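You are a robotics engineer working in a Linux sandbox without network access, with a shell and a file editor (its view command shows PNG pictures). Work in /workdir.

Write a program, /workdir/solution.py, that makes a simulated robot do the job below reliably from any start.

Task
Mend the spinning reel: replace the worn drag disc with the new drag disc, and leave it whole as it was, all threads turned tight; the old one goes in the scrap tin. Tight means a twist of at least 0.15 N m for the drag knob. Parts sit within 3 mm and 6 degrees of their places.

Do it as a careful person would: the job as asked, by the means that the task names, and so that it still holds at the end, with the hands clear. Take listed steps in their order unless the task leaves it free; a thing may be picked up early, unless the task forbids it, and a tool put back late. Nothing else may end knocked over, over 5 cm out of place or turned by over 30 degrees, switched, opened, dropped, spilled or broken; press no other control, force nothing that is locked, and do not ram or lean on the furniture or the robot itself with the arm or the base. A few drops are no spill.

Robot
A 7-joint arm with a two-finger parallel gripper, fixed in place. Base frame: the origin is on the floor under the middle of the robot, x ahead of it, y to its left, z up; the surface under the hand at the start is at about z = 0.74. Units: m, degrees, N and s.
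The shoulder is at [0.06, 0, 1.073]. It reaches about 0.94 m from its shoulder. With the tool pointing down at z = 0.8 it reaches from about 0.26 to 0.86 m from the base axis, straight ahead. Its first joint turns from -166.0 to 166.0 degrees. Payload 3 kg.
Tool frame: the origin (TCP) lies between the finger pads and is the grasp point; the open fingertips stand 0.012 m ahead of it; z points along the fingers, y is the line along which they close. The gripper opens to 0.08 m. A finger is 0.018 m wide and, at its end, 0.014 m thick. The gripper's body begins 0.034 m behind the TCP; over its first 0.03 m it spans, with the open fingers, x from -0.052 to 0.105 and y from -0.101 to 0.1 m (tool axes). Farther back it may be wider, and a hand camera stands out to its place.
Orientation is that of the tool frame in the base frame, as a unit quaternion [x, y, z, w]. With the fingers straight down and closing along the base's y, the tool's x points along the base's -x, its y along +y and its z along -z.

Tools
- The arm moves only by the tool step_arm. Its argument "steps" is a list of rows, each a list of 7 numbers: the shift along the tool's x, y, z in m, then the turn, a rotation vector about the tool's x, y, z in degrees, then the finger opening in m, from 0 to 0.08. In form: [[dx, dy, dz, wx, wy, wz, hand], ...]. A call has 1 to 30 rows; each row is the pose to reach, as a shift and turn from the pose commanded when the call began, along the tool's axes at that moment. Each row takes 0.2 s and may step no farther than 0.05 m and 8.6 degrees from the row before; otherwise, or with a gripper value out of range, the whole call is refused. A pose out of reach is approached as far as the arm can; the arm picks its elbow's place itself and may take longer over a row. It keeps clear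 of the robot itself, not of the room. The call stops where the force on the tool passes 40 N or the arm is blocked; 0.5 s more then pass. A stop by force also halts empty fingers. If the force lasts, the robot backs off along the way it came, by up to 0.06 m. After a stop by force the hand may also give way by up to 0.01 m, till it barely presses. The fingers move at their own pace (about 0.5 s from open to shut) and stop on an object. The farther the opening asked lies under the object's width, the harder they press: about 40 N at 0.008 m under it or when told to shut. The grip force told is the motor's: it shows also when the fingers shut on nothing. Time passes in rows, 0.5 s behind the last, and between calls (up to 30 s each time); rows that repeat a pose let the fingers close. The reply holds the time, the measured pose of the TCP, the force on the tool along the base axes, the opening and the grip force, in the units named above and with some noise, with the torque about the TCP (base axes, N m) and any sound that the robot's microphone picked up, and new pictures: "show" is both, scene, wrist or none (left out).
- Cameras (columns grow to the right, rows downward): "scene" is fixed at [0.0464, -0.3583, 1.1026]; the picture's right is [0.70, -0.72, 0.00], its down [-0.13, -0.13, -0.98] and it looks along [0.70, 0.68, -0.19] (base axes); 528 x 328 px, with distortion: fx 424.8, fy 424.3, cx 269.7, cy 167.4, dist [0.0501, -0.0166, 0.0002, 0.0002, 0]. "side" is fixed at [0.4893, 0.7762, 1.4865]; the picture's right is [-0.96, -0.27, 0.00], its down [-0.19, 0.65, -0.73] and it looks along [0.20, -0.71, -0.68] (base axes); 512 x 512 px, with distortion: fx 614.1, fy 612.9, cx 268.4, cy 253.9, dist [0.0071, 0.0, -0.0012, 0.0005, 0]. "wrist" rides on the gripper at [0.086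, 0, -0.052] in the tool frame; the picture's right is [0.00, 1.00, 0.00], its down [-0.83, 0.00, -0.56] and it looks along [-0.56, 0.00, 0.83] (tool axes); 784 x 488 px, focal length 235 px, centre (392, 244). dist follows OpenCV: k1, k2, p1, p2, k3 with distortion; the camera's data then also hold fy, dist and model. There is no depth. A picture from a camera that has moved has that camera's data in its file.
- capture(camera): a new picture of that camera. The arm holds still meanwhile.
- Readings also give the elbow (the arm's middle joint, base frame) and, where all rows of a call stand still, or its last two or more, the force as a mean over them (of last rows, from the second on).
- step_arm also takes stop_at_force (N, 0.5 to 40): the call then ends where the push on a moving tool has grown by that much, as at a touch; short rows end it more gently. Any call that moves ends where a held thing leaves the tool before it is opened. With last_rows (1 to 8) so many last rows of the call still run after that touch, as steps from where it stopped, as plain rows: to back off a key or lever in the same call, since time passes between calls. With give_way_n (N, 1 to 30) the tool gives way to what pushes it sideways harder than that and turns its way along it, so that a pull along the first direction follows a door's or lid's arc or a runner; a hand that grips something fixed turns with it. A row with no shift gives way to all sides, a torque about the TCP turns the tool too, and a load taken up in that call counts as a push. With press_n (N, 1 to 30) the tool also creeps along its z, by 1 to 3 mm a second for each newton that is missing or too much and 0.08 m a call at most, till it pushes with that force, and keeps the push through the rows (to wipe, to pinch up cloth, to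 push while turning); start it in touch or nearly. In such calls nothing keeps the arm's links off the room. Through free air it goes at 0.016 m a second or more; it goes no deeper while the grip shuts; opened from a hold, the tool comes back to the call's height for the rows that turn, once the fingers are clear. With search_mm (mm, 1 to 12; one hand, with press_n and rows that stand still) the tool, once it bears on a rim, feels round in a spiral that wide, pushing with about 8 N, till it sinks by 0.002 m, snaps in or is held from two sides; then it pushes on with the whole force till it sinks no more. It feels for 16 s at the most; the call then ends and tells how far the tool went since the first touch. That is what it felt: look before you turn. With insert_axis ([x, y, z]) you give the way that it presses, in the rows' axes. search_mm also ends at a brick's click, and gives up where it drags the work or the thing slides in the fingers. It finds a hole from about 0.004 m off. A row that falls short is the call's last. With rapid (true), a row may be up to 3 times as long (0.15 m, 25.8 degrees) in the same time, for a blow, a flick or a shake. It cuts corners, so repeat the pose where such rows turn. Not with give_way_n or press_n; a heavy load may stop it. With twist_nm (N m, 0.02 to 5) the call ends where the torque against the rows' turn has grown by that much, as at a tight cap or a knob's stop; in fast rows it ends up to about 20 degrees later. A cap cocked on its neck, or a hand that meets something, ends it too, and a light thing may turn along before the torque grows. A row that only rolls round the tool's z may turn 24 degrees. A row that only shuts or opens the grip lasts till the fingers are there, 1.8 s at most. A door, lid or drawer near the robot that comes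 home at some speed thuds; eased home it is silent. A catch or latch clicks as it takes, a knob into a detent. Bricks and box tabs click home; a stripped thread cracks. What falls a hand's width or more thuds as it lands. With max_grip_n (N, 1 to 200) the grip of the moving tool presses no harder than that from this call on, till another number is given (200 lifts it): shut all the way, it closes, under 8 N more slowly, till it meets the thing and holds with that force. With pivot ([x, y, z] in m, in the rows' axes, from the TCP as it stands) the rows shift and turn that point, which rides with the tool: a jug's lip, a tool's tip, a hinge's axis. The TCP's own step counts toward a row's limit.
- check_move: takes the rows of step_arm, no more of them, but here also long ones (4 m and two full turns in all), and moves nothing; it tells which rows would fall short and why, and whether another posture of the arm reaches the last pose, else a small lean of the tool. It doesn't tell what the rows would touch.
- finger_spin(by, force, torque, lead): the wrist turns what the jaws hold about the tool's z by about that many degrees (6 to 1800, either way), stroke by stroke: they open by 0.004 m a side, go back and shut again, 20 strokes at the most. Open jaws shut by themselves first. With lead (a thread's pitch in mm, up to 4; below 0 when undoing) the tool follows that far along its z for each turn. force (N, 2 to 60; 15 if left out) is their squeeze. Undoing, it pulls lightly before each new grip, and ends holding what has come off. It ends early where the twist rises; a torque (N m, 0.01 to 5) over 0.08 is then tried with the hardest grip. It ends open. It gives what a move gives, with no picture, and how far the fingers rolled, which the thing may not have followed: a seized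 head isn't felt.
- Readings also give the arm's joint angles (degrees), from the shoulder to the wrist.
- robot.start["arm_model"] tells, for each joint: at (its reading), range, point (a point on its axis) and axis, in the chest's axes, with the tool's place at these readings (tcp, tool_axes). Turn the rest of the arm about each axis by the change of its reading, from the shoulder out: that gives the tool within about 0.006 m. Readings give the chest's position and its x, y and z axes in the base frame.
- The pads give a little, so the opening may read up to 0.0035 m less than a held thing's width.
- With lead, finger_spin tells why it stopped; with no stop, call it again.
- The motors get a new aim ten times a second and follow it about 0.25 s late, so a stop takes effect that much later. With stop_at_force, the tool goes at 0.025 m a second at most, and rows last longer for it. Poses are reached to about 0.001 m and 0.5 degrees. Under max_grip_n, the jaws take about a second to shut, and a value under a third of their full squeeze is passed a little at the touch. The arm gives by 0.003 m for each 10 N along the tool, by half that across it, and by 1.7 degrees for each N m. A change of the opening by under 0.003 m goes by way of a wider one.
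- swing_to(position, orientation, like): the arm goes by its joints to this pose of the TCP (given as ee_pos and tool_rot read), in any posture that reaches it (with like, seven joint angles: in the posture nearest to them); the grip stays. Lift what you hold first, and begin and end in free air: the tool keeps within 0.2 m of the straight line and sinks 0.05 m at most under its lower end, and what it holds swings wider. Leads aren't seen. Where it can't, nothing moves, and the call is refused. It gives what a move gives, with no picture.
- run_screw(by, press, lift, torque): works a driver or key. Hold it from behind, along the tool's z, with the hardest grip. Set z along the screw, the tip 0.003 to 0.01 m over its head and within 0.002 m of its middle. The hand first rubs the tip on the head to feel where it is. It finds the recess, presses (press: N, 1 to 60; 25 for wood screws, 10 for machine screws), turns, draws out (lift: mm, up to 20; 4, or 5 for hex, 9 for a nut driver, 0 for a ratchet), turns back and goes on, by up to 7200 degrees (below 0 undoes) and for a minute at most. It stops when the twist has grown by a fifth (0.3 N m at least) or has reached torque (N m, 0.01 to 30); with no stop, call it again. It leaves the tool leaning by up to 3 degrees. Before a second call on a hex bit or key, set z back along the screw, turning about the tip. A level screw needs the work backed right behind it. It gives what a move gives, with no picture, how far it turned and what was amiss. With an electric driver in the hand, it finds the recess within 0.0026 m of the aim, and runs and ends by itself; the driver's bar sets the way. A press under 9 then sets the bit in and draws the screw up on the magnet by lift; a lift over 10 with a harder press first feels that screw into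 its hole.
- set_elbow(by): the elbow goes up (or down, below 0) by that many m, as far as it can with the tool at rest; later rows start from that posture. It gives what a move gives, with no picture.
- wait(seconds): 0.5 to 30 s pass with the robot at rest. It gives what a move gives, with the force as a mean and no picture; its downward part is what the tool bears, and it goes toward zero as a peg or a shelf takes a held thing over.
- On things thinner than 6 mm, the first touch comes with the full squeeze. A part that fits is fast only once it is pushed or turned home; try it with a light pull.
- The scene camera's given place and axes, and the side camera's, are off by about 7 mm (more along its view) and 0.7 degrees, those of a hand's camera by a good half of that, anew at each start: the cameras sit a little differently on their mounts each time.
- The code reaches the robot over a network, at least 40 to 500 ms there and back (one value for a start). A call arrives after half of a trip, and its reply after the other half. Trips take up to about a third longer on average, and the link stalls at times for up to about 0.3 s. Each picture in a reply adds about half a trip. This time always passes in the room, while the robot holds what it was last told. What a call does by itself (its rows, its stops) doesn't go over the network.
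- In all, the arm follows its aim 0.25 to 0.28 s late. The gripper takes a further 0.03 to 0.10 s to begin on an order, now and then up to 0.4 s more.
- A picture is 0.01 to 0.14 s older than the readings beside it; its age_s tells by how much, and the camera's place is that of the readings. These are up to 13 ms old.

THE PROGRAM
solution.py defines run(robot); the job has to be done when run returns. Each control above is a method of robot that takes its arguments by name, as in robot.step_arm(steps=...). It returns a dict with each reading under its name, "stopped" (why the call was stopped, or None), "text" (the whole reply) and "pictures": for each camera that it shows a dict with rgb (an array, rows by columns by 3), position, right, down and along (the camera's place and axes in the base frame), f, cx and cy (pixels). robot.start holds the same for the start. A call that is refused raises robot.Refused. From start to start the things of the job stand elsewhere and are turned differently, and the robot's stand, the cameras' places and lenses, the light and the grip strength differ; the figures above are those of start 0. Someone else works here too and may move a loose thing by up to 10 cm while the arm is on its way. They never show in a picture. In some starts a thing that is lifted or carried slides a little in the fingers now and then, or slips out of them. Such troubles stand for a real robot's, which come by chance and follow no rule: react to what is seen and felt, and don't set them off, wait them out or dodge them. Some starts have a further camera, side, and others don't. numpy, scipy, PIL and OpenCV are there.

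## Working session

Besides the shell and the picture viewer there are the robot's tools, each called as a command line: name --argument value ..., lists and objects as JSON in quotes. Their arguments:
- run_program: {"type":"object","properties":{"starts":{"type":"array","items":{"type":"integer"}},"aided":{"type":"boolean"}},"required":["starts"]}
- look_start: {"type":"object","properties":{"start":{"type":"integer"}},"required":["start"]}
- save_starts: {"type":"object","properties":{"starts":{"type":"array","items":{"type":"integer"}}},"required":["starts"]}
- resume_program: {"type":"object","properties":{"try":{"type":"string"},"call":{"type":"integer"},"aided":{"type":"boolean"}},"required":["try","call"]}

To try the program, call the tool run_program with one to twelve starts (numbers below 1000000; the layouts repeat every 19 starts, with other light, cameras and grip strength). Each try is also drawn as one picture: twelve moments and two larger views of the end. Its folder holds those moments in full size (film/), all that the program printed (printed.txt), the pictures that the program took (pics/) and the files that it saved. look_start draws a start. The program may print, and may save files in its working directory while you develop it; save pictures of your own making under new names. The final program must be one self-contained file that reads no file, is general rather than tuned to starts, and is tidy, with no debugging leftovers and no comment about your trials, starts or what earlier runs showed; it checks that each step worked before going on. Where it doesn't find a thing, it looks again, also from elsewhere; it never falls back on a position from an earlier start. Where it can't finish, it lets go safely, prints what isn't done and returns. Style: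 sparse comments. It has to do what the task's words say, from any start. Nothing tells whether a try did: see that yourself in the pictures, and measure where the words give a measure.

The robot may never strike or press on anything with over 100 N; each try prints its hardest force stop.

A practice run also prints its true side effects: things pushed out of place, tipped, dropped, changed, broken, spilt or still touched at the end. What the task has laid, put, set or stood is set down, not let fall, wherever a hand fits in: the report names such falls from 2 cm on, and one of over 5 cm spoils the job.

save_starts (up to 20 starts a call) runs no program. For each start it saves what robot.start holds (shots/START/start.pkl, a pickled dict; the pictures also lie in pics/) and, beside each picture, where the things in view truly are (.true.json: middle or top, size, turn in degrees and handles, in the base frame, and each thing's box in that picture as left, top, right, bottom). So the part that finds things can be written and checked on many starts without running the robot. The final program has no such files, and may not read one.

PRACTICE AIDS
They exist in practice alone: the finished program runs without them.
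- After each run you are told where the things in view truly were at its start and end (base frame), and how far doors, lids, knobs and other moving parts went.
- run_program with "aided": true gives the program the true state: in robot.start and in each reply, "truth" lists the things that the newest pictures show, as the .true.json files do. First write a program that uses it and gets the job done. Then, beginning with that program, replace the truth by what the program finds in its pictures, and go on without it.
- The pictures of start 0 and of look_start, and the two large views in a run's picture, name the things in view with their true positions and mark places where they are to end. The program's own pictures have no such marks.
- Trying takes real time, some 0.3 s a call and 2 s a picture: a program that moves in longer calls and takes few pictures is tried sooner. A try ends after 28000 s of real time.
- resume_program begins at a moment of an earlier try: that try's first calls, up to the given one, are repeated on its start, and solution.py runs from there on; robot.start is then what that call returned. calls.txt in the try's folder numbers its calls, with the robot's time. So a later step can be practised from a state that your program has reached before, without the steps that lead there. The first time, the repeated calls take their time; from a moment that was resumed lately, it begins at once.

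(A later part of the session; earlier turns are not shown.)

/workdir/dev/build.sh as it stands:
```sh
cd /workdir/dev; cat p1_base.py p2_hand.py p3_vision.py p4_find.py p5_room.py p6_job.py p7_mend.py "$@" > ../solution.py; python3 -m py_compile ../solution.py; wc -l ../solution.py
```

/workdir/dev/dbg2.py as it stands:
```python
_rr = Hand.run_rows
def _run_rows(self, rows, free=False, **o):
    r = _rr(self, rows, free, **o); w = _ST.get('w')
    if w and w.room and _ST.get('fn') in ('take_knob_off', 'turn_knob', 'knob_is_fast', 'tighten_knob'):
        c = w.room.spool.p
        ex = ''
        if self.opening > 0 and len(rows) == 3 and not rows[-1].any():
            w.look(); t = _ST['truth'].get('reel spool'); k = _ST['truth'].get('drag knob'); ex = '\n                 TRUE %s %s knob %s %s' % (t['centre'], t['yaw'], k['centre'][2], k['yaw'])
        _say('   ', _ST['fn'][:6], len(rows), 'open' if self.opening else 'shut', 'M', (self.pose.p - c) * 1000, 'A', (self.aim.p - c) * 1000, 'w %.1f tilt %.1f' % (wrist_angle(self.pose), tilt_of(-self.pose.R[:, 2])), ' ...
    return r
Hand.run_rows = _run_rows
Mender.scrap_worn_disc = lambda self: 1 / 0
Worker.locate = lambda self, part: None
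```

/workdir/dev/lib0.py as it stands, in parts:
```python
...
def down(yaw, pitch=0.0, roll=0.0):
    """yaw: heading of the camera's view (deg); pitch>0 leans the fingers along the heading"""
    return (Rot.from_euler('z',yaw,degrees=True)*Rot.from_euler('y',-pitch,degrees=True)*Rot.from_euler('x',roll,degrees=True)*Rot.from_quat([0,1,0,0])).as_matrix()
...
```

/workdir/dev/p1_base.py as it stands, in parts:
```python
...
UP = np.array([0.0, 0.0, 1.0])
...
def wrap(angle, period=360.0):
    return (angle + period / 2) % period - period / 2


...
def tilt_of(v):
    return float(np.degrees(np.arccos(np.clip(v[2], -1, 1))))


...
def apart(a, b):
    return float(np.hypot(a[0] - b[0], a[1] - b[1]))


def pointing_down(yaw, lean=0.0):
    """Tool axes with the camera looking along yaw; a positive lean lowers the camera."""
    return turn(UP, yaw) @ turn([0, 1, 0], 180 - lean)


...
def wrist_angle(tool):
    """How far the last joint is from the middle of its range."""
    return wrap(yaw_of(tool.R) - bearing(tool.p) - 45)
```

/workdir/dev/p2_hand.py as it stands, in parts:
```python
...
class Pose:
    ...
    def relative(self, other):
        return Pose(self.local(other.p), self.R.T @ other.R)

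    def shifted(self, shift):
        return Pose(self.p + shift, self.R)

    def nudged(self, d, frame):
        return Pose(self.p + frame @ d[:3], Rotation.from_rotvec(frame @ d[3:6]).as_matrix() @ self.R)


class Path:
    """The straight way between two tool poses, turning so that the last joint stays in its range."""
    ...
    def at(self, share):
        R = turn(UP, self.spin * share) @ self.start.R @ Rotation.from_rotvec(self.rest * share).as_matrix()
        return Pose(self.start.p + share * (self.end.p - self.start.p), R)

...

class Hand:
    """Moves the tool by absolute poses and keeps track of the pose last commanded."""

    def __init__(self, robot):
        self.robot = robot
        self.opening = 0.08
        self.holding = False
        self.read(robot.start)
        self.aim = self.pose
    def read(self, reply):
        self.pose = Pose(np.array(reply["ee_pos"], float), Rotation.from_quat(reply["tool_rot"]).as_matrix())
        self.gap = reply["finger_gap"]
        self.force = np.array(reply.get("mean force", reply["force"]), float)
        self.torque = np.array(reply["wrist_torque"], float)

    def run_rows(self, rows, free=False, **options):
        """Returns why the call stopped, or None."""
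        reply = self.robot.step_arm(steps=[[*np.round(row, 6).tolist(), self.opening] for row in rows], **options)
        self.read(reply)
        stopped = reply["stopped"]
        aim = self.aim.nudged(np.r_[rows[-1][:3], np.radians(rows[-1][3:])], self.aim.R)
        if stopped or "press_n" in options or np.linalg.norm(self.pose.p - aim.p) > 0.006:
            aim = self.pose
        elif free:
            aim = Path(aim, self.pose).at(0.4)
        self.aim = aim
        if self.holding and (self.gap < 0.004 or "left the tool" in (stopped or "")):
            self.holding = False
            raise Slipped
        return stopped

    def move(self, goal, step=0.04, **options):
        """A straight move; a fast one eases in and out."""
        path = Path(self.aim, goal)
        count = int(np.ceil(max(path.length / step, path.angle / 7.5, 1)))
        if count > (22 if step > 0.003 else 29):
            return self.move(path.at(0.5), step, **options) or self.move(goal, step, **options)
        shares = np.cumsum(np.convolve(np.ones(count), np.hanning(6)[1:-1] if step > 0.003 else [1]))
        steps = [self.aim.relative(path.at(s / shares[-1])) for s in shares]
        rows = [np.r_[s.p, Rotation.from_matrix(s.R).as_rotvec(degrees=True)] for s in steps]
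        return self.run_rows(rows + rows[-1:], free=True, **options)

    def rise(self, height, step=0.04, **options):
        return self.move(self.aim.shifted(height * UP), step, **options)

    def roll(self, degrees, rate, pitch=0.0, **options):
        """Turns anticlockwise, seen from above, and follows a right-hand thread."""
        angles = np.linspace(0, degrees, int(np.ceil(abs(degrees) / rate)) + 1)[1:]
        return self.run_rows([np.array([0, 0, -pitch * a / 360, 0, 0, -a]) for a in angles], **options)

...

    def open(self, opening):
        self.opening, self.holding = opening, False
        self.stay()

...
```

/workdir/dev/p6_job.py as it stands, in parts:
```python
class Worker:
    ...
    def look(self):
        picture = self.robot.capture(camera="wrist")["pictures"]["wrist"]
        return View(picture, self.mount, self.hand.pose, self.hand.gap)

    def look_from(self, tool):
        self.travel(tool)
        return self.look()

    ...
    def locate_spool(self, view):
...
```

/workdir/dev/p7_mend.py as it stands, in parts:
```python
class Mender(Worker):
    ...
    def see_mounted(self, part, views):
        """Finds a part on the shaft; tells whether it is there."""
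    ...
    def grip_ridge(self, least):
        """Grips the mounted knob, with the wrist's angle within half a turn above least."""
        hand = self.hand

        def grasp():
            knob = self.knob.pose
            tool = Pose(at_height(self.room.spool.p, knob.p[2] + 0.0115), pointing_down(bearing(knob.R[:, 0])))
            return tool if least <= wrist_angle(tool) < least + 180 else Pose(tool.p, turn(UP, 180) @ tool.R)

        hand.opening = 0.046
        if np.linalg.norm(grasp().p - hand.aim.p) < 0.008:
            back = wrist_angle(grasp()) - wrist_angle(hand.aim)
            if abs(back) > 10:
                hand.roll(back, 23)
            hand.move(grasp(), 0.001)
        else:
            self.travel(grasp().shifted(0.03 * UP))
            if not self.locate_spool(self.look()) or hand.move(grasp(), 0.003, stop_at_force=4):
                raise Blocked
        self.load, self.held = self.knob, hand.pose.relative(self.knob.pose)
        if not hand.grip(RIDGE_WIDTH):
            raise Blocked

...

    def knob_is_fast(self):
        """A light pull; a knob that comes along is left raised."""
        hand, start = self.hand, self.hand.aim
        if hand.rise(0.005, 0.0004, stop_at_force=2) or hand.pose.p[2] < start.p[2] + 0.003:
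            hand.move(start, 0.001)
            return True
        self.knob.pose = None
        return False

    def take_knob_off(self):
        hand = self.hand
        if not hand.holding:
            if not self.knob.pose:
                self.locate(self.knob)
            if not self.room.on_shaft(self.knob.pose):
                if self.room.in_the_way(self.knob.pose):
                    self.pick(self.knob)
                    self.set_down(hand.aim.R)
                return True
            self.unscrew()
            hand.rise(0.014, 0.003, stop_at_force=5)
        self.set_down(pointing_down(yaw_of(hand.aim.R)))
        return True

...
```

```bash
cd /workdir; head -90 runs/017_start6/printed.txt | cut -c1-170
```

```text
   25 survey [704.6  50.9 889.7] h 0.1 [0.52] #4
   25 see_mounted True drag [ 0.1  0.1 22.9] tilt 0 | true tilt 0 [-0.3  1.  -0.4] yaw 90 [0.77] #4
   36 locate_spool True [704.6  51.  889.7] [1.0] #5
   39     take_k 11 open M [ 0.3 -0.4 34.7] A [ 0.1 -0.1 34.5] w -139.3 tilt 0.0 F [ 0.3 -0.4  0. ] T -0.02 0.00 -0.01  
   41     take_k 4 shut M [ 0.4 -0.3 34.8] A [ 0.1 -0.1 34.5] w -139.3 tilt 0.0 F [-0.  -0.1  0.1] T 0.01 0.03 -0.03  
   47     turn_k 28 shut M [ 0.3 -0.9 35.2] A [ 0.1 -0.1 34.9] w 41.0 tilt 0.0 F [ 1.2 -1.6  0.1] T -0.07 0.04 0.02  
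   47 turn_knob 180 of 180 None  #5
   49       stop: stopped in row 4: the force on the tool changed by as much as was asked; the commanded pos z 0.9249 [ 0.2 -1.1  0.7] -0.01
   49     knob_i 14 shut M [ 0.3 -0.9 35.2] A [ 0.3 -0.9 35.2] w 40.9 tilt 0.0 F [ 0.2 -1.1  0.7] T -0.01 -0.02 -0.01 STOP 
   50     knob_i 2 shut M [ 0.2 -0.8 35.2] A [ 0.2 -0.4 35.1] w 40.8 tilt 0.0 F [ 1.7 -3.4  0.3] T 0.02 0.02 0.02  
   52     take_k 3 open M [ 0.2 -0.9 35.1] A [ 0.2 -0.4 35.1] w 40.8 tilt 0.0 F [ 0.1 -0.1 -0. ] T -0.04 0.00 0.01  
                 TRUE [0.705, 0.051, 0.869] -90.0 knob 0.913 90.0
   55     take_k 8 open M [-0.6  0.1 34. ] A [ 0.2 -0.4 35.1] w -139.6 tilt 0.3 F [-0.8 -0.3 -0.3] T 0.03 0.02 0.00  
   56     take_k 2 open M [-0.5  0.3 34.2] A [-0.2  0.1 34.6] w -139.1 tilt 0.3 F [ 1.1 -0.6  0.6] T -0.01 -0.05 0.00  
   58     take_k 4 shut M [ 0.   1.3 34.2] A [-0.2  0.1 34.6] w -139.2 tilt 0.1 F [2.3 0.7 0.1] T 0.02 0.11 0.02  
   60     turn_k 10 shut M [-0.1 -1.  34.6] A [-0.2  0.1 35. ] w 40.9 tilt 0.3 F [ 1.1 -5.6  0.7] T -0.09 0.02 0.01  
   62       stop: stopped in row 3: the force on the tool changed by as much as was asked; the commanded pos z 0.9241 [ 1.1 -3.8  0.1] -0.01
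   62     knob_i 14 shut M [-0.3 -1.6 34.4] A [-0.3 -1.6 34.4] w 41.3 tilt 0.1 F [ 1.1 -3.8  0.1] T 0.12 0.01 -0.01 STOP 
   63     knob_i 3 shut M [-0.2 -0.2 34.8] A [-0.2  0.  34.9] w 40.9 tilt 0.4 F [ 1.1 -5.3 -1.7] T -0.33 0.10 -0.06  
   65     take_k 3 open M [-0.2 -1.3 34.5] A [-0.2  0.  34.9] w 41.5 tilt 0.1 F [-0.  -0.3 -0.1] T -0.02 0.02 0.03  
                 TRUE [0.704, 0.051, 0.869] -90.0 knob 0.914 -89.0
   68     take_k 8 open M [-0.1  3.8 35. ] A [-0.2  0.  34.9] w -140.4 tilt 0.3 F [-0.2  0.3  0.3] T 0.00 -0.01 -0.02  
   69     take_k 2 open M [ 0.1  2.6 35.3] A [ 0.1  1.1 35.3] w -140.0 tilt 0.5 F [-0.4 -0.3  1. ] T -0.02 0.03 0.01  
   71     take_k 4 shut M [-0.2  2.9 35.4] A [ 0.1  1.1 35.3] w -140.0 tilt 0.5 F [-1.6  0.2 -0. ] T -0.03 0.03 -0.01  
   73     turn_k 10 shut M [ 0.5 -0.4 35.8] A [ 0.1  1.1 35.7] w 40.7 tilt 0.3 F [ 0.1 -5.6  0. ] T -0.27 0.16 0.01  
   75     knob_i 14 shut M [ 0.6 -0.4 35.8] A [ 0.6 -0.4 35.8] w 40.9 tilt 0.1 F [ 0.7 -0.8  0.1] T 0.01 0.04 0.04 STOP 
   76     knob_i 3 shut M [ 0.5 -0.3 35.8] A [ 0.3  0.5 35.7] w 40.7 tilt 0.2 F [ 1.3 -3.5 -0.2] T 0.05 -0.03 0.01  
   78     take_k 3 open M [ 0.5 -0.3 35.7] A [ 0.3  0.5 35.7] w 40.7 tilt 0.2 F [ 0.2 -0.  -0. ] T -0.01 0.02 0.01  
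                 TRUE [0.705, 0.053, 0.869] -91.0 knob 0.914 90.0
   81     take_k 8 open M [ 0.   0.8 35.7] A [ 0.3  0.5 35.7] w -139.9 tilt 0.3 F [ 0.3  0.1 -0.1] T 0.03 0.00 0.02  
   82     take_k 2 open M [-0.8  0.3 35.6] A [-0.3  0.1 35.6] w -139.3 tilt 0.3 F [-0.6  0.4  0.2] T -0.03 0.00 0.03  
   84     take_k 4 shut M [ 0.3  0.4 35.6] A [-0.3  0.1 35.6] w -139.3 tilt 0.3 F [ 3.   0.  -0.2] T 0.03 0.08 -0.04  
   86     turn_k 10 shut M [-2.1  2.5 35.8] A [-0.3  0.1 36. ] w 40.6 tilt 0.1 F [-4.6  2.1  3. ] T -0.02 0.01 -0.01  
   87     knob_i 14 shut M [-2.   2.4 35.8] A [-2.   2.4 35.8] w 40.5 tilt 0.1 F [-2.4  1.9  0.6] T -0.08 -0.06 0.00 STOP 
   89     knob_i 4 shut M [-0.2  0.3 36.2] A [-0.2  0.2 36.1] w 40.8 tilt 0.1 F [-5.2  3.5  1.1] T -0.13 0.12 0.01  
   91     take_k 3 open M [-0.2  0.4 36.1] A [-0.2  0.2 36.1] w 40.7 tilt 0.2 F [-0.1 -0.2 -0.1] T 0.00 0.03 -0.01  
                 TRUE [0.704, 0.049, 0.869] -87.0 knob 0.914 -91.0
   94     take_k 8 open M [ 1.1 -2.2 36.7] A [-0.2  0.2 36.1] w -139.4 tilt 0.3 F [ 0.  -0.4 -0.8] T 0.02 0.00 -0.06  
   95     take_k 2 open M [ 1.1 -2.  37. ] A [ 0.5 -0.8 36.4] w -139.1 tilt 0.3 F [ 0.2  0.5 -0.2] T -0.03 0.00 0.01  
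   96     take_k 4 shut M [ 0.  -1.8 35.9] A [ 0.5 -0.8 36.4] w -139.2 tilt 0.3 F [-3.5 -0.3  0.2] T 0.05 -0.09 0.02  
   99     turn_k 10 shut M [-0.1 -1.3 36.3] A [ 0.5 -0.8 36.8] w 41.0 tilt 0.4 F [-3.8  1.4 -0.9] T -0.16 0.18 -0.05  
  101     knob_i 14 shut M [ 0.  -1.3 36.3] A [ 0.  -1.3 36.3] w 41.1 tilt 0.4 F [-3.6  1.3  0.1] T -0.15 0.16 0.02 STOP 
  102     knob_i 2 shut M [ 0.8 -0.6 36.4] A [ 0.6 -0.7 36.7] w 40.9 tilt 0.1 F [-4.3  1.7  1.1] T -0.43 0.10 -0.04  
  104     take_k 3 open M [ 0.8 -0.4 36.4] A [ 0.6 -0.7 36.7] w 41.1 tilt 0.3 F [-0.3 -0.1 -0.1] T 0.01 0.00 0.02  
                 TRUE [0.705, 0.05, 0.869] -87.0 knob 0.915 90.0
  107     take_k 8 open M [ 2.  -1.8 36.7] A [ 0.6 -0.7 36.7] w -140.0 tilt 0.7 F [ 1.3 -0.2  0.4] T 0.00 0.00 0.00  
  108     take_k 2 open M [ 1.4 -0.9 35.7] A [ 0.6 -0.3 36.1] w -139.5 tilt 0.7 F [0.1 0.4 0.1] T 0.01 -0.05 -0.01  
  110     take_k 4 shut M [ 0.9 -1.  35.6] A [ 0.6 -0.3 36.1] w -139.5 tilt 0.7 F [-2.4 -0.3  0.5] T -0.02 -0.01 0.05  
  112     turn_k 10 shut M [ 1.  -1.3 36.1] A [ 0.6 -0.3 36.5] w 40.8 tilt 0.0 F [-4.  -0.2  0.6] T -0.40 0.23 0.01  
  114     knob_i 14 shut M [ 1.  -1.3 36.1] A [ 1.  -1.3 36.1] w 41.0 tilt 0.2 F [-1.   0.  -0.9] T -0.02 0.04 0.04 STOP 
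  115     knob_i 3 shut M [ 1.  -1.3 36.1] A [ 0.8 -0.7 36.4] w 40.3 tilt 0.1 F [-1.6 -2.6 -0.2] T -0.33 0.11 0.01  
  116     take_k 3 open M [ 0.4  0.2 36.5] A [ 0.8 -0.7 36.4] w 40.2 tilt 0.9 F [-0.4 -0.4 -0.2] T 0.02 0.01 -0.03  
                 TRUE [0.706, 0.05, 0.869] -87.0 knob 0.915 -91.0
  119     take_k 8 open M [ 0.5  0.6 36.3] A [ 0.8 -0.7 36.4] w -140.2 tilt 0.9 F [0.3 0.3 0.6] T -0.03 0.00 0.02  
  120     take_k 3 open M [ 0.1  1.4 36.1] A [ 0.1  0.6 36.6] w -139.7 tilt 0.5 F [0.1 0.5 0. ] T 0.01 0.01 -0.01  
  122     take_k 4 shut M [ 0.8  1.4 36.6] A [ 0.1  0.6 36.6] w -139.7 tilt 0.5 F [2.  0.  0.2] T -0.03 0.06 -0.02  
  125     turn_k 10 shut M [ 0.9 -2.3 37.2] A [ 0.1  0.6 37. ] w 40.7 tilt 0.2 F [ 1.5 -5.3  1. ] T -0.36 0.08 0.01  
  126     knob_i 14 shut M [ 0.9 -2.4 37.2] A [ 0.9 -2.4 37.2] w 41.2 tilt 0.4 F [-0.6 -1.8  0.1] T 0.02 0.02 0.02 STOP 
  128     knob_i 5 shut M [ 0.7 -2.  37.2] A [ 0.3 -0.4 37.1] w 40.4 tilt 0.3 F [ 2.5 -5.1  0.3] T -0.22 -0.04 0.01  
  130     take_k 3 open M [ 0.7 -2.2 37.2] A [ 0.3 -0.4 37.1] w 40.2 tilt 0.3 F [ 0.4 -0.2  0.2] T -0.05 0.03 0.01  
                 TRUE [0.706, 0.051, 0.869] -87.0 knob 0.916 89.0
  132     take_k 8 open M [ 0.1  0.4 36.5] A [ 0.3 -0.4 37.1] w -140.1 tilt 0.4 F [-0.3 -0.3 -0.3] T 0.00 -0.01 -0.01  
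  134     take_k 2 open M [-0.2  0.9 36.8] A [-0.1  0.4 37.1] w -139.5 tilt 0.4 F [0.  0.8 0.2] T 0.01 0.04 0.00  
  135     take_k 4 shut M [ 0.6  0.9 36.8] A [-0.1  0.4 37.1] w -139.5 tilt 0.3 F [ 2.5  0.1 -0.1] T -0.04 0.00 0.01  
  138     turn_k 10 shut M [ 0.3 -0.8 37.2] A [-0.1  0.4 37.5] w 40.6 tilt 0.0 F [ 3.8 -3.3  0.5] T -0.17 -0.03 0.03  
  139     knob_i 14 shut M [ 0.2 -0.8 37.2] A [ 0.2 -0.8 37.2] w 40.9 tilt 0.2 F [ 1.2 -2.8  0.6] T -0.04 0.00 -0.01 STOP 
  141     knob_i 3 shut M [-0.1 -0.3 37.4] A [-0.1  0.1 37.5] w 40.7 tilt 0.2 F [ 3.5 -4.9 -0.1] T -0.13 0.15 0.00  
  143     take_k 3 open M [ 0.  -0.7 37.3] A [-0.1  0.1 37.5] w 41.1 tilt 0.3 F [-0.  -0.2  0.1] T 0.00 -0.05 0.02  
                 TRUE [0.705, 0.051, 0.869] -87.0 knob 0.916 -91.0
  146     take_k 8 open M [-1.1  2.1 37.8] A [-0.1  0.1 37.5] w -140.3 tilt 0.5 F [0.8 0.2 0. ] T -0.01 -0.06 0.03  
  147     take_k 2 open M [-1.   2.1 37.8] A [-0.4  0.9 37.7] w -140.1 tilt 0.6 F [-0.1  0.7 -0.3] T 0.00 0.02 0.00  
  149     take_k 4 shut M [-0.2  2.  37.9] A [-0.4  0.9 37.7] w -140.1 tilt 0.5 F [ 1.5  0.1 -0.1] T 0.01 0.05 0.01  
  152     turn_k 10 shut M [-0.1 -1.  38.3] A [-0.4  0.9 38.1] w 40.3 tilt 0.3 F [ 1.7 -6.5  1.6] T -0.24 0.19 -0.03  
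  153     knob_i 14 shut M [-0.1 -1.  38.2] A [-0.1 -1.  38.2] w 40.5 tilt 0.3 F [ 1.7 -2.9 -0.2] T -0.04 0.04 0.01 STOP 
  154     knob_i 3 shut M [-0.6  0.3 38.5] A [-0.5  0.6 38.3] w 40.2 tilt 0.5 F [ 2.  -6.5 -0.8] T -0.36 0.19 -0.02  
  157     take_k 3 open M [-0.2 -0.7 38.2] A [-0.5  0.6 38.3] w 40.5 tilt 0.5 F [ 0.3 -0.2  0. ] T -0.01 0.02 -0.02  
                 TRUE [0.704, 0.052, 0.869] -87.0 knob 0.916 90.0
  160     take_k 8 open M [-1.1  3.6 38. ] A [-0.5  0.6 38.3] w -140.7 tilt 0.8 F [-0.9  0.5  0.3] T 0.00 0.01 -0.02  
  161     take_k 2 open M [-0.4  2.9 37.6] A [-0.1  1.2 37.9] w -140.4 tilt 0.6 F [-0.3  0.7 -0.6] T -0.01 -0.03 0.02  
  163     take_k 4 shut M [-0.1  2.7 37.9] A [-0.1  1.2 37.9] w -140.2 tilt 0.8 F [ 0.9 -0.2  0.3] T -0.01 0.03 -0.01  
  165     turn_k 10 shut M [-0.3  0.2 38.4] A [-0.1  1.2 38.3] w 40.0 tilt 0.3 F [ 0.4 -6.4  0.6] T -0.33 0.16 0.04  
  167     knob_i 14 shut M [-0.3  0.1 38.3] A [-0.3  0.1 38.3] w 40.2 tilt 0.3 F [ 2.4 -4.2  0.2] T -0.01 0.05 -0.02 STOP 
  168     knob_i 3 shut M [-0.4  0.9 38.7] A [-0.2  1.1 38.5] w 39.7 tilt 0.3 F [-2.4 -7.   1. ] T -0.39 0.12 -0.01  
  171     take_k 3 open M [-0.3  0.3 38.4] A [-0.2  1.1 38.5] w 40.0 tilt 0.1 F [ 0.1 -0.2  0.1] T 0.00 0.01 0.01  
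                 TRUE [0.704, 0.053, 0.869] -87.0 knob 0.917 -90.0
  173     take_k 8 open M [ 0.3  3.4 38.5] A [-0.2  1.1 38.5] w -141.0 tilt 0.9 F [-0.5 -0.8  0.2] T 0.02 0.02 0.02  
  175     take_k 3 open M [ 0.5  3.  38.6] A [ 0.2  1.2 38.5] w -140.5 tilt 1.1 F [-0.2 -0.1  0.1] T 0.02 -0.01 0.01  
  176     take_k 4 shut M [ 0.1  3.1 38.5] A [ 0.2  1.2 38.5] w -140.5 tilt 0.8 F [-2.   0.2 -0.2] T -0.05 0.00 0.04  
  179     turn_k 10 shut M [-0.2  0.3 39. ] A [ 0.2  1.2 38.9] w 40.2 tilt 0.3 F [ 0.5 -5.  -0.7] T -0.39 0.21 0.03  
  180     knob_i 14 shut M [-0.2  0.4 39. ] A [-0.2  0.4 39. ] w 40.2 tilt 0.3 F [ 0.7 -2.7  0.1] T -0.03 0.00 0.01 STOP 
```

```bash
cd /workdir/dev; grep -m2 -h "stop:" ../runs/017_start6/printed.txt >/dev/null; cat > x1.py <<'E'
np.set_printoptions(precision=1, suppress=True, linewidth=200)
def run(robot):
    h=Hand(robot); P=np.array([0.705,0.05,0.96])
    def raw(rows,**o): 
        h.run_rows(rows,**o); return (h.pose.p-h.aim.p)*1000
    h.move(Pose(P,pointing_down(-90))); h.move(Pose(P,pointing_down(-90)),0.001)
    print('start',(h.pose.p-h.aim.p)*1000,(h.aim.p-P)*1000)
    Z=np.zeros(6)
    def rollrows(d,n): return [np.array([0,0,0,0,0,-d*(i+1)/n]) for i in range(n)]
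    for n in (8,8,8,12,12,24,24):
        for d in (180,-180):
            print(n,d,raw(rollrows(d,n)),raw([Z]*2),raw([Z]*6),'tilt %.1f'%tilt_of(-h.pose.R[:,2]))
    for mm,n in ((0.5,2),(0.5,8),(1,2),(1,8),(2,2),(2,8),(4,4),(4,12)):
        out=[]
        for ax,s in ((0,1),(0,-1),(1,1),(1,-1),(2,1),(2,-1)):
            out.append(raw([np.eye(6)[ax]*s*mm/1000*min(1,(i+1)/(n-1)) for i in range(n)]))
        print(mm,n,*out)
    # with dither
    for k in range(6):
        print('roll',raw(rollrows(180*(-1)**k,8)),'wiggle',raw([np.array([0,0,-0.002,0,0,0]),np.array([0,0,-0.003,0,0,0]),np.array([0,0,-0.002,0,0,0]),np.array([0,0,-0.001,0,0,0]),Z,Z]))
    r=robot.step_arm(steps=[[0,0,0.002*i,0,0,0,0.0] for i in range(1,25)],stop_at_force=2); print(r['text'])
E
cat p1_base.py p2_hand.py x1.py > ../solution.py
```

```text
(no output)
```

run_program --starts '[6]'

```text
start 6: the program ran to its end; ended at 215 s after 105 calls; force stops 0; side effects: none; picture: runs/018_start6/film.png
truly, at the start (base frame, m): reel spool middle [0.705, 0.05, 0.869], turned -90.0 degrees; new drag disc middle [0.678, 0.224, 0.756], turned -144.0 degrees; drag knob middle [0.705, 0.05, 0.913], turned -90.0 degrees; worn drag disc middle [0.705, 0.05, 0.896], turned -90.0 degrees; scrap tin top [0.68, -0.11, 0.754], turned -90.0 degrees
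truly, at the end (base frame, m): reel spool middle [0.705, 0.05, 0.869], turned -90.0 degrees; new drag disc middle [0.678, 0.224, 0.756], turned -144.0 degrees; drag knob middle [0.705, 0.05, 0.913], turned -90.0 degrees; worn drag disc middle [0.705, 0.05, 0.896], turned -90.0 degrees; scrap tin top [0.68, -0.11, 0.754], turned -90.0 degrees; spinning reel middle [0.728, 0.059, 0.83], turned -90.0 degrees; reel board middle [0.72, 0.05, 0.748], turned -90.0 degrees; scrap tin middle [0.68, -0.11, 0.759], turned -90.0 degrees; spinning reel leaflet middle [0.973, 0.038, 0.873], turned -89.0 degrees
-0.3] tilt 0.3
8 180 [ 0.  -0.1  0. ] [ 0.1 -0.2  0. ] [ 0.1 -0.2  0. ] tilt 0.2
8 -180 [ 0.7 -0.6  0. ] [ 0.4 -0.5 -0.5] [ 0.4 -0.5 -0.5] tilt 0.2
8 180 [-0.4  0.2  0. ] [ 0.4 -0.3 -0.2] [ 0.4 -0.3 -0.1] tilt 0.4
8 -180 [ 0.  -0.6 -0.3] [ 0.1 -0.6 -0.2] [ 0.1 -0.7 -0.2] tilt 0.2
12 180 [ 0.1 -0.1  0. ] [ 0.1 -0.1  0.1] [ 0.1 -0.1  0.1] tilt 0.3
12 -180 [-0.7  0.3 -0.5] [-0.3 -0.3 -0.3] [-0.3 -0.3 -0.2] tilt 0.2
12 180 [ 0.1 -1.   0.4] [0.  0.1 0.6] [0.  0.1 0.5] tilt 0.3
12 -180 [ 0.2 -0.6 -0.8] [ 0.2 -0.5 -0.7] [ 0.2 -0.5 -0.8] tilt 0.2
24 180 [ 0.  -1.1 -0.7] [ 0.  -0.9 -0.4] [ 0.  -0.9 -0.4] tilt 0.3
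24 -180 [ 0.3 -0.5  0.3] [ 0.3 -0.5  0.4] [ 0.3 -0.5  0.4] tilt 0.3
24 180 [ 0.3 -0.3 -0.5] [ 0.3 -0.3 -0.3] [ 0.3 -0.3 -0.3] tilt 0.3
24 -180 [ 0.5 -0.6  0.1] [ 0.4 -0.6 -0.1] [ 0.4 -0.6 -0.1] tilt 0.3
0.5 2 [ 0.   0.  -0.1] [ 0.3 -0.5  0.3] [-0.3 -0.4  0.3] [ 0.2 -0.4  0.3] [ 0.3 -0.3 -0.5] [ 0.3 -0.3 -0.9]
0.5 8 [ 0.3 -0.7  0.2] [ 0.3 -0.2  0.2] [-0.2 -0.2  0.2] [ 0.3 -0.2  0.2] [ 0.4 -0.3 -0.5] [ 0.5 -0.4  0.1]
1 2 [ 0.1 -0.5 -0.9] [ 0.4 -0.2  0.3] [-0.6 -0.1  0.2] [ 0.4 -0.1  0.2] [ 0.5 -0.5  0.1] [ 0.4 -0.6  0.1]
1 8 [ 0.1 -0.5  0.1] [ 0.3 -0.6  0.3] [-0.7 -0.6  0.3] [ 0.3 -0.6  0.3] [ 0.4 -0.4  0.2] [ 0.4 -0.4  0.4]
2 2 [0.4 0.  0.1] [-0.2 -0.5 -0.2] [ 0.3 -0.6 -0.1] [ 0.2  0.1 -0.1] [ 0.2 -0.1 -0.3] [ 0.3  0.2 -0.1]
2 8 [-0.2 -1.3 -0.2] [ 0.4  0.  -0.2] [-0.3 -0.7 -0.1] [ 0.3 -0.1 -0.1] [-0.1 -0.1  0.5] [-0.1  0.  -0.3]
4 4 [-0.2 -0.6 -0.4] [ 0.1 -0.1  0.1] [0.1 0.2 0.2] [0.2 0.  0.4] [0.2 0.  0.5] [-0.3 -0.4 -0.1]
4 12 [ 0.1 -0.9  0.1] [-0.1 -0.1 -0.3] [ 0.4 -1.  -0.2] [ 0.  -0.2  0. ] [-0.2 -0.3 -0.3] [-0.3 -0.3 -0.1]
roll [ 0.3 -0.8  0.4] wiggle [ 0.2 -0.6  0.4]
roll [-0.2 -0.5  0.3] wiggle [ 0.5 -0.4  0.4]
roll [ 0.2 -0.4  0.1] wiggle [ 0.5 -0.2 -0.2]
roll [-0.1 -0.2  0.1] wiggle [0.4 0.  0.2]
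roll [ 0.2 -0.4 -0.2] wiggle [ 0.3 -0.3 -0.4]
roll [-0.2 -0.6  0.2] wiggle [ 0.3 -0.1  0.2]
time: 215.3
ee_pos: [0.7054, 0.0505, 0.9364]
tool_rot: [0.707, 0.708, 0.001, 0.001]
force: [0.0, 0.3, 0.3]
wrist_torque: [0.0, 0.0, 0.02]
finger_gap: 0.0
grip_force: 32.7
joint angles: [14.9, 25.8, -11.6, 104.1, 6.5, 50.5, 90.3]
elbow: [0.2695, 0.0381, 1.3212]
joints allow a turn about the tool's z of: [30.0, -330.0]
chest position: [0.0, -0.0001, 1.073]
chest axes: [[1.0, 0.0, 0.0], [0.0, 1.0, 0.0], [0.0, 0.0, 1.0]]
stopped in row 14: the force on the tool changed by as much as was asked; the commanded pose now lies on the row's line, as far along as the tool got
```

```bash
cd /workdir/dev; python3 - <<'E'
s=open('p2_hand.py').read()
old=s[s.index('    def run_rows'):s.index('    def move')]
s=s.replace(old,'''    def run_rows(self, rows, free=False, **options):
        """Returns why the call stopped, or None. free says that nothing holds the hand off its aim."""
        reply = self.robot.step_arm(steps=[[*np.round(row, 6).tolist(), self.opening] for row in rows], **options)
        self.read(reply)
        stopped, asked = reply["stopped"], rows[-1]
        got = row_to(self.aim.relative(self.pose))
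        if stopped and asked.any():
            got[5] = asked[5] / 2 + wrap(got[5] - asked[5] / 2)
            weighted = asked * [1e6, 1e6, 1e6, 1, 1, 1]
            asked = asked * (got @ weighted) / (asked @ weighted)
        if "press_n" in options:
            asked = np.r_[got[:2] if "search_mm" in options else asked[:2], got[2], asked[3:]]
        self.aim = self.aim.nudged(np.r_[asked[:3], np.radians(asked[3:])], self.aim.R)
        if np.linalg.norm(self.pose.p - self.aim.p) > 0.006:
            self.aim = self.pose
        elif free and not stopped:
            self.aim = Path(self.aim, self.pose).at(0.35)
        if self.holding and (self.gap < 0.004 or "left the tool" in (stopped or "")):
            self.holding = False
            raise Slipped
        return stopped

''')
s=s.replace('''        steps = [self.aim.relative(path.at(s / shares[-1])) for s in shares]
        rows = [np.r_[s.p, Rotation.from_matrix(s.R).as_rotvec(degrees=True)] for s in steps]
        return self.run_rows(rows + rows[-1:], free=True, **options)
''','''        rows = [row_to(self.aim.relative(path.at(s / shares[-1]))) for s in shares]
        return self.run_rows(rows + rows[-1:], free, **options)
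''')
s=s.replace('def move(self, goal, step=0.04, **options)','def move(self, goal, step=0.04, free=True, **options)').replace('return self.move(path.at(0.5), step, **options) or self.move(goal, step, **options)','return self.move(path.at(0.5), step, free, **options) or self.move(goal, step, free, **options)')
s=s.replace('''class Hand:''','''def row_to(pose):
    return np.r_[pose.p, Rotation.from_matrix(pose.R).as_rotvec(degrees=True)]


class Hand:''')
s=s.replace('''    def open(self''','''    def pull(self, height):
        """Raises the aim a little and returns the force that holds the hand down."""
        self.run_rows([np.array([0, 0, -height, 0, 0, 0])] * 4)
        return -self.force[2]

    def open(self''')
open('p2_hand.py','w').write(s)
s=open('p7_mend.py').read()
old=s[s.index('    def knob_is_fast'):s.index('    def take_knob_off')]
s=s.replace(old,'''    def knob_is_fast(self):
        """A light pull; a knob that comes along is left raised."""
        hand, start, height = self.hand, self.hand.aim, self.hand.pose.p[2]
        for step in (0.0013, 0.0008, 0.0008, 0.0008, 0.0008, 0.0008, 0.0008):
            if hand.pull(step) > 1.8:
                hand.move(start, 0.001, free=False)
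                return True
            if hand.pose.p[2] > height + 0.0035:
                break
        self.knob.pose = None
        return False

''')
old=s[s.index('        hand.opening = 0.046\n'):s.index('        self.load, self.held = self.knob')]
s=s.replace(old,'''        hand.opening = 0.046
        if np.linalg.norm(grasp().p - hand.aim.p) < 0.008:
            back = wrist_angle(grasp()) - wrist_angle(hand.aim)
            if abs(back) > 10:
                hand.roll(back, 23)
            in_place = self.locate_spool(self.look())
        else:
            view = self.look_from(grasp().shifted(0.03 * UP))
            in_place = self.locate_spool(view) and self.see_mounted(self.knob, [view])
        if not in_place or hand.move(grasp(), 0.003, stop_at_force=4):
            raise Blocked
        hand.settle(grasp())
''')
open('p7_mend.py','w').write(s)
s=open('p2_hand.py').read()
s=s.replace('''    def rise(self''','''    def settle(self, goal):
        """Works off what is left of a move's error."""
        for _ in range(4):
            if apart(self.pose.p, goal.p) < 0.0005:
                return
            self.move(goal.shifted(0.0015 * UP), 0.001)
            self.move(goal, 0.0005)

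    def rise(self''')
open('p2_hand.py','w').write(s)
E
sed -i '/^Mender.scrap_worn_disc/d;/^Worker.locate/d' dbg2.py; bash build.sh dbg.py dbg2.py
```

```text
1457 ../solution.py
```

run_program --starts '[6]' --aided true

```text
start 6: the program ran to its end; ended at 717 s after 378 calls; force stops 0; side effects: none; picture: runs/019_start6/film.png
truly, at the start (base frame, m): reel spool middle [0.705, 0.05, 0.869], turned -90.0 degrees; new drag disc middle [0.678, 0.224, 0.756], turned -144.0 degrees; drag knob middle [0.705, 0.05, 0.913], turned -90.0 degrees; worn drag disc middle [0.705, 0.05, 0.896], turned -90.0 degrees; scrap tin top [0.68, -0.11, 0.754], turned -90.0 degrees
truly, at the end (base frame, m): reel spool middle [0.704, 0.059, 0.869], turned -90.0 degrees; new drag disc middle [0.704, 0.059, 0.896], turned -81.0 degrees; drag knob middle [0.704, 0.058, 0.913], turned -94.0 degrees; worn drag disc middle [0.681, -0.106, 0.76], turned 0.0 degrees; scrap tin top [0.68, -0.108, 0.754], turned -90.0 degrees; spinning reel middle [0.727, 0.066, 0.83], turned -91.0 degrees; reel board middle [0.72, 0.052, 0.748], turned -90.0 degrees; scrap tin middle [0.68, -0.108, 0.759], turned -90.0 degrees
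] A [ 0.2 -0.1 35.4] w 91.2 tilt 0.3 F [-0.5  0.6  0. ] T 0.01 0.05 0.03  
  674     tighte 3 open M [-0.4  0.8 36.9] A [-0.1  0.3 36.9] w 91.6 tilt 0.4 F [-0.1  0.2 -0.9] T 0.04 0.02 0.01  
  676     tighte 5 open M [-0.4  0.4 35.7] A [-0.1  0.1 35.5] w 91.0 tilt 0.6 F [0.2 0.2 0.5] T 0.01 -0.04 -0.02  
  677     tighte 3 open M [-0.3  0.5 36.6] A [-0.1  0.2 36.8] w 91.2 tilt 0.3 F [0.5 0.7 0.1] T -0.01 0.00 -0.04  
  679     tighte 4 open M [ 0.   0.3 36. ] A [ 0.   0.1 35.6] w 91.2 tilt 0.3 F [-0.6 -0.1  0.1] T 0.00 -0.03 -0.01  
  681     tighte 4 shut M [-0.8 -0.3 35.7] A [ 0.   0.1 35.6] w 91.6 tilt 0.2 F [-2.  -0.8  0.5] T 0.03 0.01 0.00  
  689       stop: stopped in row 24: the torque grew by the amount asked; the commanded pose is now the meas z 0.9255 [0.  0.3 0.4] -0.17
  689     turn_k 30 shut M [-0.1  0.1 35.7] A [ 0.   0.1 35.5] w 37.0 tilt 0.2 F [0.  0.3 0.4] T 0.05 -0.01 -0.17 STOP 
  689 turn_knob 55 of -70 stopped in row 24: the torque grew by the amount asked; the commanded pose is now the measured one  #81
  690     tighte 3 open M [-0.1  0.1 35.7] A [ 0.   0.1 35.5] w 37.6 tilt 0.2 F [0.1 0.3 0.1] T 0.02 -0.01 0.03  
                 TRUE [0.704, 0.059, 0.869] -90.0 knob 0.913 -93.0
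  690 locate_spool True [703.7  59.4 889.8] [0.94] #83
  692     tighte 2 open M [ 0.  -0.3 35.7] A [ 0.  -0.1 35.4] w 37.6 tilt 0.2 F [0.6 1.  0.3] T -0.03 0.01 -0.02  
  694     tighte 4 shut M [ 0.  -0.3 35.7] A [ 0.  -0.1 35.4] w 37.4 tilt 0.2 F [-0.2 -0.1  0.1] T 0.01 0.05 -0.07  
  695       stop: stopped in row 2: the torque grew by the amount asked; the commanded pose is now the measu z 0.9255 [ 0.3  1.  -0.5] -0.19
  695     turn_k 30 shut M [ 0.1 -0.3 35.7] A [ 0.  -0.1 35.4] w 36.6 tilt 0.2 F [ 0.3  1.  -0.5] T 0.03 0.03 -0.19 STOP 
  695 turn_knob 1 of -70 stopped in row 2: the torque grew by the amount asked; the commanded pose is now the measured one  #83
  696     tighte 3 open M [ 0.1 -0.3 35.7] A [ 0.  -0.1 35.4] w 37.2 tilt 0.2 F [0. 0. 0.] T -0.01 -0.02 -0.01  
                 TRUE [0.704, 0.059, 0.869] -90.0 knob 0.913 -94.0
  699     tighte 8 open M [-0.2 -0.7 66.3] A [-0.1 -0.3 65.7] w 37.2 tilt 0.2 F [ 0.1 -0.4  0.2] T 0.01 -0.02 -0.03  
  703 locate_spool True [703.7  59.1 889.8] [0.99] #85
  711 see_mounted True drag [-0.4 -0.3 22.8] tilt 0 | true tilt 0 [-0.6  0.8 -0.4] yaw -4 [0.92] #87
  711 tighten_knob == True [0.92] #87
The new disc is fitted, the drag knob is tight and the worn disc lies in the scrap tin.
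real 797 s cpu 91
```

```bash
cd /workdir; grep -v "  take_k \|  tighte \|  knob_i \|locate_spool True" runs/019_start6/printed.txt | cut -c1-165 | sed 's/stopped in row//; s/the force on the tool changed by as much as was asked; the commanded po[a-z]*/F/'
```

```text
   27 survey [704.6  50.9 889.8] h 0.1 [0.52] #4
   27 see_mounted True drag [ 0.1  0.1 23. ] tilt 0 | true tilt 0 [-0.3  0.9 -0.2] yaw -90 [0.76] #4
   49 recognise new  [ -26.9  174.  -134. ] tilt 0 | true tilt 0 [-0.5  0.9 -0.2] [0.83, 0.81, 0.84, 0.81, 0.8] #7
   63 see_mounted True drag [ 0.1 -0.  22.8] tilt 0 | true tilt 0 [-0.4  0.9 -0.4] yaw -0 [0.76] #8
   89     turn_k 28 shut M [ 0.2 -1.5 34.8] A [-0.   0.2 34.6] w 40.8 tilt 0.2 F [ 1.3 -3.8  0.5] T 0.00 0.00 0.01  
   89 turn_knob 180 of 180 None  #8
                 TRUE [0.705, 0.051, 0.869] -90.0 knob 0.913 90.0
  104     turn_k 10 shut M [ 0.3 -1.2 35.1] A [-0.  -0.2 35.1] w 41.1 tilt 0.2 F [ 0.9 -2.9  0. ] T 0.06 0.04 0.02  
                 TRUE [0.705, 0.051, 0.869] -90.0 knob 0.914 -90.0
  117     turn_k 10 shut M [ 0.5 -1.1 35.4] A [ 0.  -0.1 35.5] w 41.2 tilt 0.2 F [ 1.3 -3.  -0.6] T 0.04 0.08 0.01  
                 TRUE [0.704, 0.051, 0.869] -90.0 knob 0.914 91.0
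  138     turn_k 10 shut M [ 0.1 -1.3 35.6] A [ 0.1  0.  35.7] w 41.2 tilt 0.2 F [-1.7 -4.6 -0.3] T 0.00 0.01 0.01  
                 TRUE [0.705, 0.052, 0.869] -90.0 knob 0.914 -90.0
  152     turn_k 10 shut M [ 0.  -0.9 36.3] A [-0.1 -0.1 36.3] w 41.3 tilt 0.0 F [ 1.4 -2.5  0.2] T -0.03 0.01 -0.01  
                 TRUE [0.705, 0.052, 0.869] -90.0 knob 0.915 90.0
  165     turn_k 10 shut M [-0.1 -1.1 36.9] A [-0.1  0.1 36.7] w 41.5 tilt 0.1 F [-1.5 -2.5  0.4] T 0.00 0.00 0.03  
                 TRUE [0.705, 0.052, 0.869] -90.0 knob 0.915 -89.0
  180     turn_k 10 shut M [ 0.3 -1.1 37.4] A [ 0.1  0.1 37.2] w 41.8 tilt 0.1 F [-2.6 -3.  -0.5] T -0.02 0.01 -0.04  
                 TRUE [0.705, 0.053, 0.869] -90.0 knob 0.916 91.0
  198     turn_k 10 shut M [ 0.2 -1.1 37.8] A [ 0.1 -0.1 37.6] w 42.0 tilt 0.2 F [ 1.2 -1.8  0.5] T 0.01 0.01 -0.05  
                 TRUE [0.705, 0.053, 0.869] -90.0 knob 0.916 -89.0
  222     turn_k 10 shut M [ 0.3 -1.1 38. ] A [ 0.1  0.  37.9] w 42.2 tilt 0.1 F [-0.2 -4.3 -0.2] T 0.00 0.00 0.01  
                 TRUE [0.705, 0.053, 0.869] -90.0 knob 0.916 91.0
  234     turn_k 10 shut M [ 0.1 -1.3 38.6] A [ 0.   0.  38.4] w 42.5 tilt 0.1 F [ 2.5 -4.8  1. ] T -0.09 0.28 0.03  
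                 TRUE [0.705, 0.054, 0.869] -91.0 knob 0.917 -88.0
  252     turn_k 10 shut M [-0.  -1.4 38. ] A [-0.1  0.1 38.8] w 42.8 tilt 0.0 F [-1.1 -3.3  1.2] T -0.03 0.02 0.01  
                 TRUE [0.705, 0.054, 0.869] -91.0 knob 0.917 92.0
  270     turn_k 10 shut M [-0.2 -2.3 39. ] A [ 0.1  0.1 38.9] w 43.1 tilt 0.2 F [ 0.1 -2.5 -0.3] T -0.04 0.20 -0.01  
                 TRUE [0.705, 0.055, 0.869] -91.0 knob 0.918 -88.0
  285     turn_k 10 shut M [-0.5 -0.6 39.1] A [ 0.1 -0.1 39.3] w 43.5 tilt 0.3 F [ 1.8 -2.4  0.9] T -0.01 0.00 -0.01  
  291 knob_is_fast False length 2164  #32
  306       stop:  14: F z 0.7622 [-0.1  0.4  0.3] 0.01
  310 lower_and_release True drag [-164.8  -54.1 -138.7] tilt 0 | true tilt 0 [-164.7  -54.  -166.9]  #32
  310 take_knob_off == True  #32
  325 recognise NO at [ -35.6 -218.2 -137. ] worn | true tilt 0 [ 0.  -0.3  6.2] [0.37, 0.26, 0.3, 0.24, 0.26] #35
  337 recognise NO at [   0.4 -218.3 -137. ] worn | true tilt 0 [ 0.  -0.3  6.2] [0.34, 0.3, 0.28, 0.2, 0.22] #37
  350 recognise worn [0.2 0.1 6. ] tilt 0 | true tilt 0 [ 0.2  0.4 -0.2] [0.76, 0.77, 0.76, 0.68, 0.77] #39
  358 still_there True worn [-0.1 -0.1  5.9] tilt 0 | true tilt 0 [-0.1  0.3 -0.2] [0.76] #40
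  364 still_there True worn [-0.1 -0.   5.8] tilt 0 | true tilt 0 [-0.1  0.3 -0.4] [0.63] #41
  368 take True yaw 0 lean 0 gap 0.0272 held [-0.2  0.   7.7] [0.63] #41
  380 measure_held True [-0.8  0.4  7.5] worn [ -25.5 -163.2  -94.5] tilt 0 | true tilt 0 [-0.3  1.1  0.3] [0.57, 0.13, 0.19] #42
  387       stop:  14: F z 0.7673 [ 0.2  0.5 -0.1] 0.00
  391 lower_and_release True worn [ -25.1 -160.7 -130. ] tilt 0 | true tilt 0 [  0.1   3.6 -35.2]  #42
  391 still_there True worn [ -25.1 -160.7 -130. ] tilt 0 | true tilt 0 [ 0.1  0.6 -0.2] [0.6] #43
  391 scrap_worn_disc == True [0.6, 0.47] #44
  409 recognise new  [ -27.3  170.9 -134. ] tilt 0 | true tilt 0 [-0.6  1.2 -0.2] [0.81, 0.8, 0.81, 0.82, 0.8] #46
  417 still_there True new  [ -27.2  170.9 -134.1] tilt 0 | true tilt 0 [-0.4  1.2 -0.3] [0.74] #47
  423 still_there True new  [ -27.1  170.8 -134.1] tilt 0 | true tilt 0 [-0.4  1.1 -0.3] [0.72] #48
  427 take True yaw -60 lean 0 gap 0.0268 held [-0.   0.   8.4] [0.72] #48
  436 measure_held True [0.  0.7 8. ] new  [ 0.9  0.3 38.7] tilt 0 | true tilt 0 [-0.8  0.2 -0.5] [0.75, 0.54, 0.28] #49
  446       stop:  28: F z 0.9041 [ 0.3  0.6 -0.1] 0.02
  459 see_mounted True new  [0.1 0.  5.9] tilt 0 | true tilt 0 [-0.5  0.7 -0.3] yaw 87 [0.78] #52
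  459 fit_new_disc == True [0.78] #52
  471 recognise drag [-165.   -53.1 -139. ] tilt 0 | true tilt 0 [-0.4  0.4 -0.2] [1.0, 1.0, 1.0, 0.75, 1.0] #54
  480 still_there True drag [-165.1  -52.8 -139. ] tilt 0 | true tilt 0 [-0.5  0.7 -0.2] [1.0] #55
  486 still_there True drag [-164.9  -52.2 -138.7] tilt 0 | true tilt 0 [-0.3  1.3  0.1] [0.94] #56
  489 still_there True drag [-165.3  -52.  -138.6] tilt 0 | true tilt 0 [-0.7  1.5  0.2] [0.93] #57
  494 take True yaw -88 lean 0 gap 0.0110 held [ 0.   0.  10.9] [0.93] #57
  509 measure_held True [-0.5 -0.2 10.2] drag [-0.6  0.8 43.4] tilt 0 | true tilt 1 [-0.1 -1.5  0.2] [0.81, 0.15, 0.15] #58
  516       stop:  13: F z 0.9285 [ 1.3 -4.  -0.6] 0.03
  520     turn_k 20 shut M [-0.   1.7 38.4] A [-0.1 -0.5 38.4] w -122.4 tilt 0.2 F [1.7 2.5 3.3] T -0.01 0.08 0.03  
  520 turn_knob 179 of -179 None  #58
  528 knob_is_fast True length 2164  #58
  530 start_knob == True  #58
  538     turn_k 9 shut M [ 0.6 -1.4 38. ] A [ 0.  -0.2 38.6] w -89.9 tilt 0.2 F [ 2.4 -2.8  1.4] T -0.01 0.06 -0.03  
                 TRUE [0.704, 0.056, 0.869] -89.0 knob 0.917 -40.0
  549     turn_k 10 shut M [ 0.7 -1.5 38.2] A [ 0.   0.1 38.7] w -90.2 tilt 0.1 F [ 1.  -2.4 -0.8] T 0.10 0.08 -0.02  
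                 TRUE [0.704, 0.056, 0.869] -89.0 knob 0.917 140.0
  568     turn_k 10 shut M [ 0.8 -1.9 38.4] A [-0.1 -0.  38.4] w -90.7 tilt 0.1 F [ 2.2 -3.4 -0.5] T 0.02 0.05 -0.04  
                 TRUE [0.704, 0.056, 0.869] -89.0 knob 0.916 -41.0
  581     turn_k 10 shut M [ 0.9 -1.7 38.2] A [-0.   0.1 38.2] w -91.2 tilt 0.1 F [ 1.6 -3.7  0.7] T 0.04 0.01 0.00  
                 TRUE [0.704, 0.057, 0.869] -89.0 knob 0.916 138.0
  591     turn_k 10 shut M [-0.  -0.8 37.5] A [ 0.1  0.  37.8] w -91.2 tilt 0.3 F [ 1.5 -1.4 -0.3] T -0.25 -0.12 0.00  
                 TRUE [0.704, 0.057, 0.869] -89.0 knob 0.915 -41.0
  608     turn_k 10 shut M [ 0.4 -1.1 37.7] A [ 0.1 -0.1 37.6] w -91.3 tilt 0.2 F [ 0.4 -1.7  2.7] T 0.00 0.02 -0.03  
                 TRUE [0.704, 0.057, 0.869] -90.0 knob 0.915 138.0
  623     turn_k 10 shut M [ 0.1 -1.3 36.6] A [ 0.1  0.  37.1] w -91.4 tilt 0.1 F [ 0.6 -3.9  0.1] T 0.02 0.04 -0.05  
                 TRUE [0.704, 0.058, 0.869] -90.0 knob 0.915 -42.0
  634     turn_k 10 shut M [ 0.8 -1.7 36.2] A [ 0.   0.1 36.6] w -91.9 tilt 0.2 F [ 1.3 -3.7 -0.6] T 0.06 -0.23 -0.01  
                 TRUE [0.704, 0.058, 0.869] -90.0 knob 0.914 138.0
  644     turn_k 10 shut M [ 0.3 -1.5 35.6] A [ 0.  -0.1 36. ] w -92.1 tilt 0.3 F [ 0.2 -3.2  0.2] T -0.19 -0.36 -0.02  
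                 TRUE [0.704, 0.058, 0.869] -90.0 knob 0.914 -42.0
  654     turn_k 10 shut M [ 0.3 -1.2 35.5] A [-0.1 -0.1 35.7] w -92.1 tilt 0.1 F [ 0.2 -2.9  0.8] T 0.04 -0.02 -0.01  
                 TRUE [0.704, 0.058, 0.869] -90.0 knob 0.913 137.0
  664     turn_k 10 shut M [ 0.2 -1.4 35.8] A [-0.1  0.  35.5] w -88.6 tilt 0.2 F [ 0.5 -2.5  1.9] T 0.00 -0.01 -0.01  
                 TRUE [0.704, 0.059, 0.869] -90.0 knob 0.913 -39.0
  689       stop:  24: the torque grew by the amount asked; the commanded pose is now the meas z 0.9255 [0.  0.3 0.4] -0.17
  689     turn_k 30 shut M [-0.1  0.1 35.7] A [ 0.   0.1 35.5] w 37.0 tilt 0.2 F [0.  0.3 0.4] T 0.05 -0.01 -0.17 STOP 
  689 turn_knob 55 of -70  24: the torque grew by the amount asked; the commanded pose is now the measured one  #81
                 TRUE [0.704, 0.059, 0.869] -90.0 knob 0.913 -93.0
  695       stop:  2: the torque grew by the amount asked; the commanded pose is now the measu z 0.9255 [ 0.3  1.  -0.5] -0.19
  695     turn_k 30 shut M [ 0.1 -0.3 35.7] A [ 0.  -0.1 35.4] w 36.6 tilt 0.2 F [ 0.3  1.  -0.5] T 0.03 0.03 -0.19 STOP 
  695 turn_knob 1 of -70  2: the torque grew by the amount asked; the commanded pose is now the measured one  #83
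                 TRUE [0.704, 0.059, 0.869] -90.0 knob 0.913 -94.0
  711 see_mounted True drag [-0.4 -0.3 22.8] tilt 0 | true tilt 0 [-0.6  0.8 -0.4] yaw -4 [0.92] #87
  711 tighten_knob == True [0.92] #87
The new disc is fitted, the drag knob is tight and the worn disc lies in the scrap tin.
real 797 s cpu 91
```

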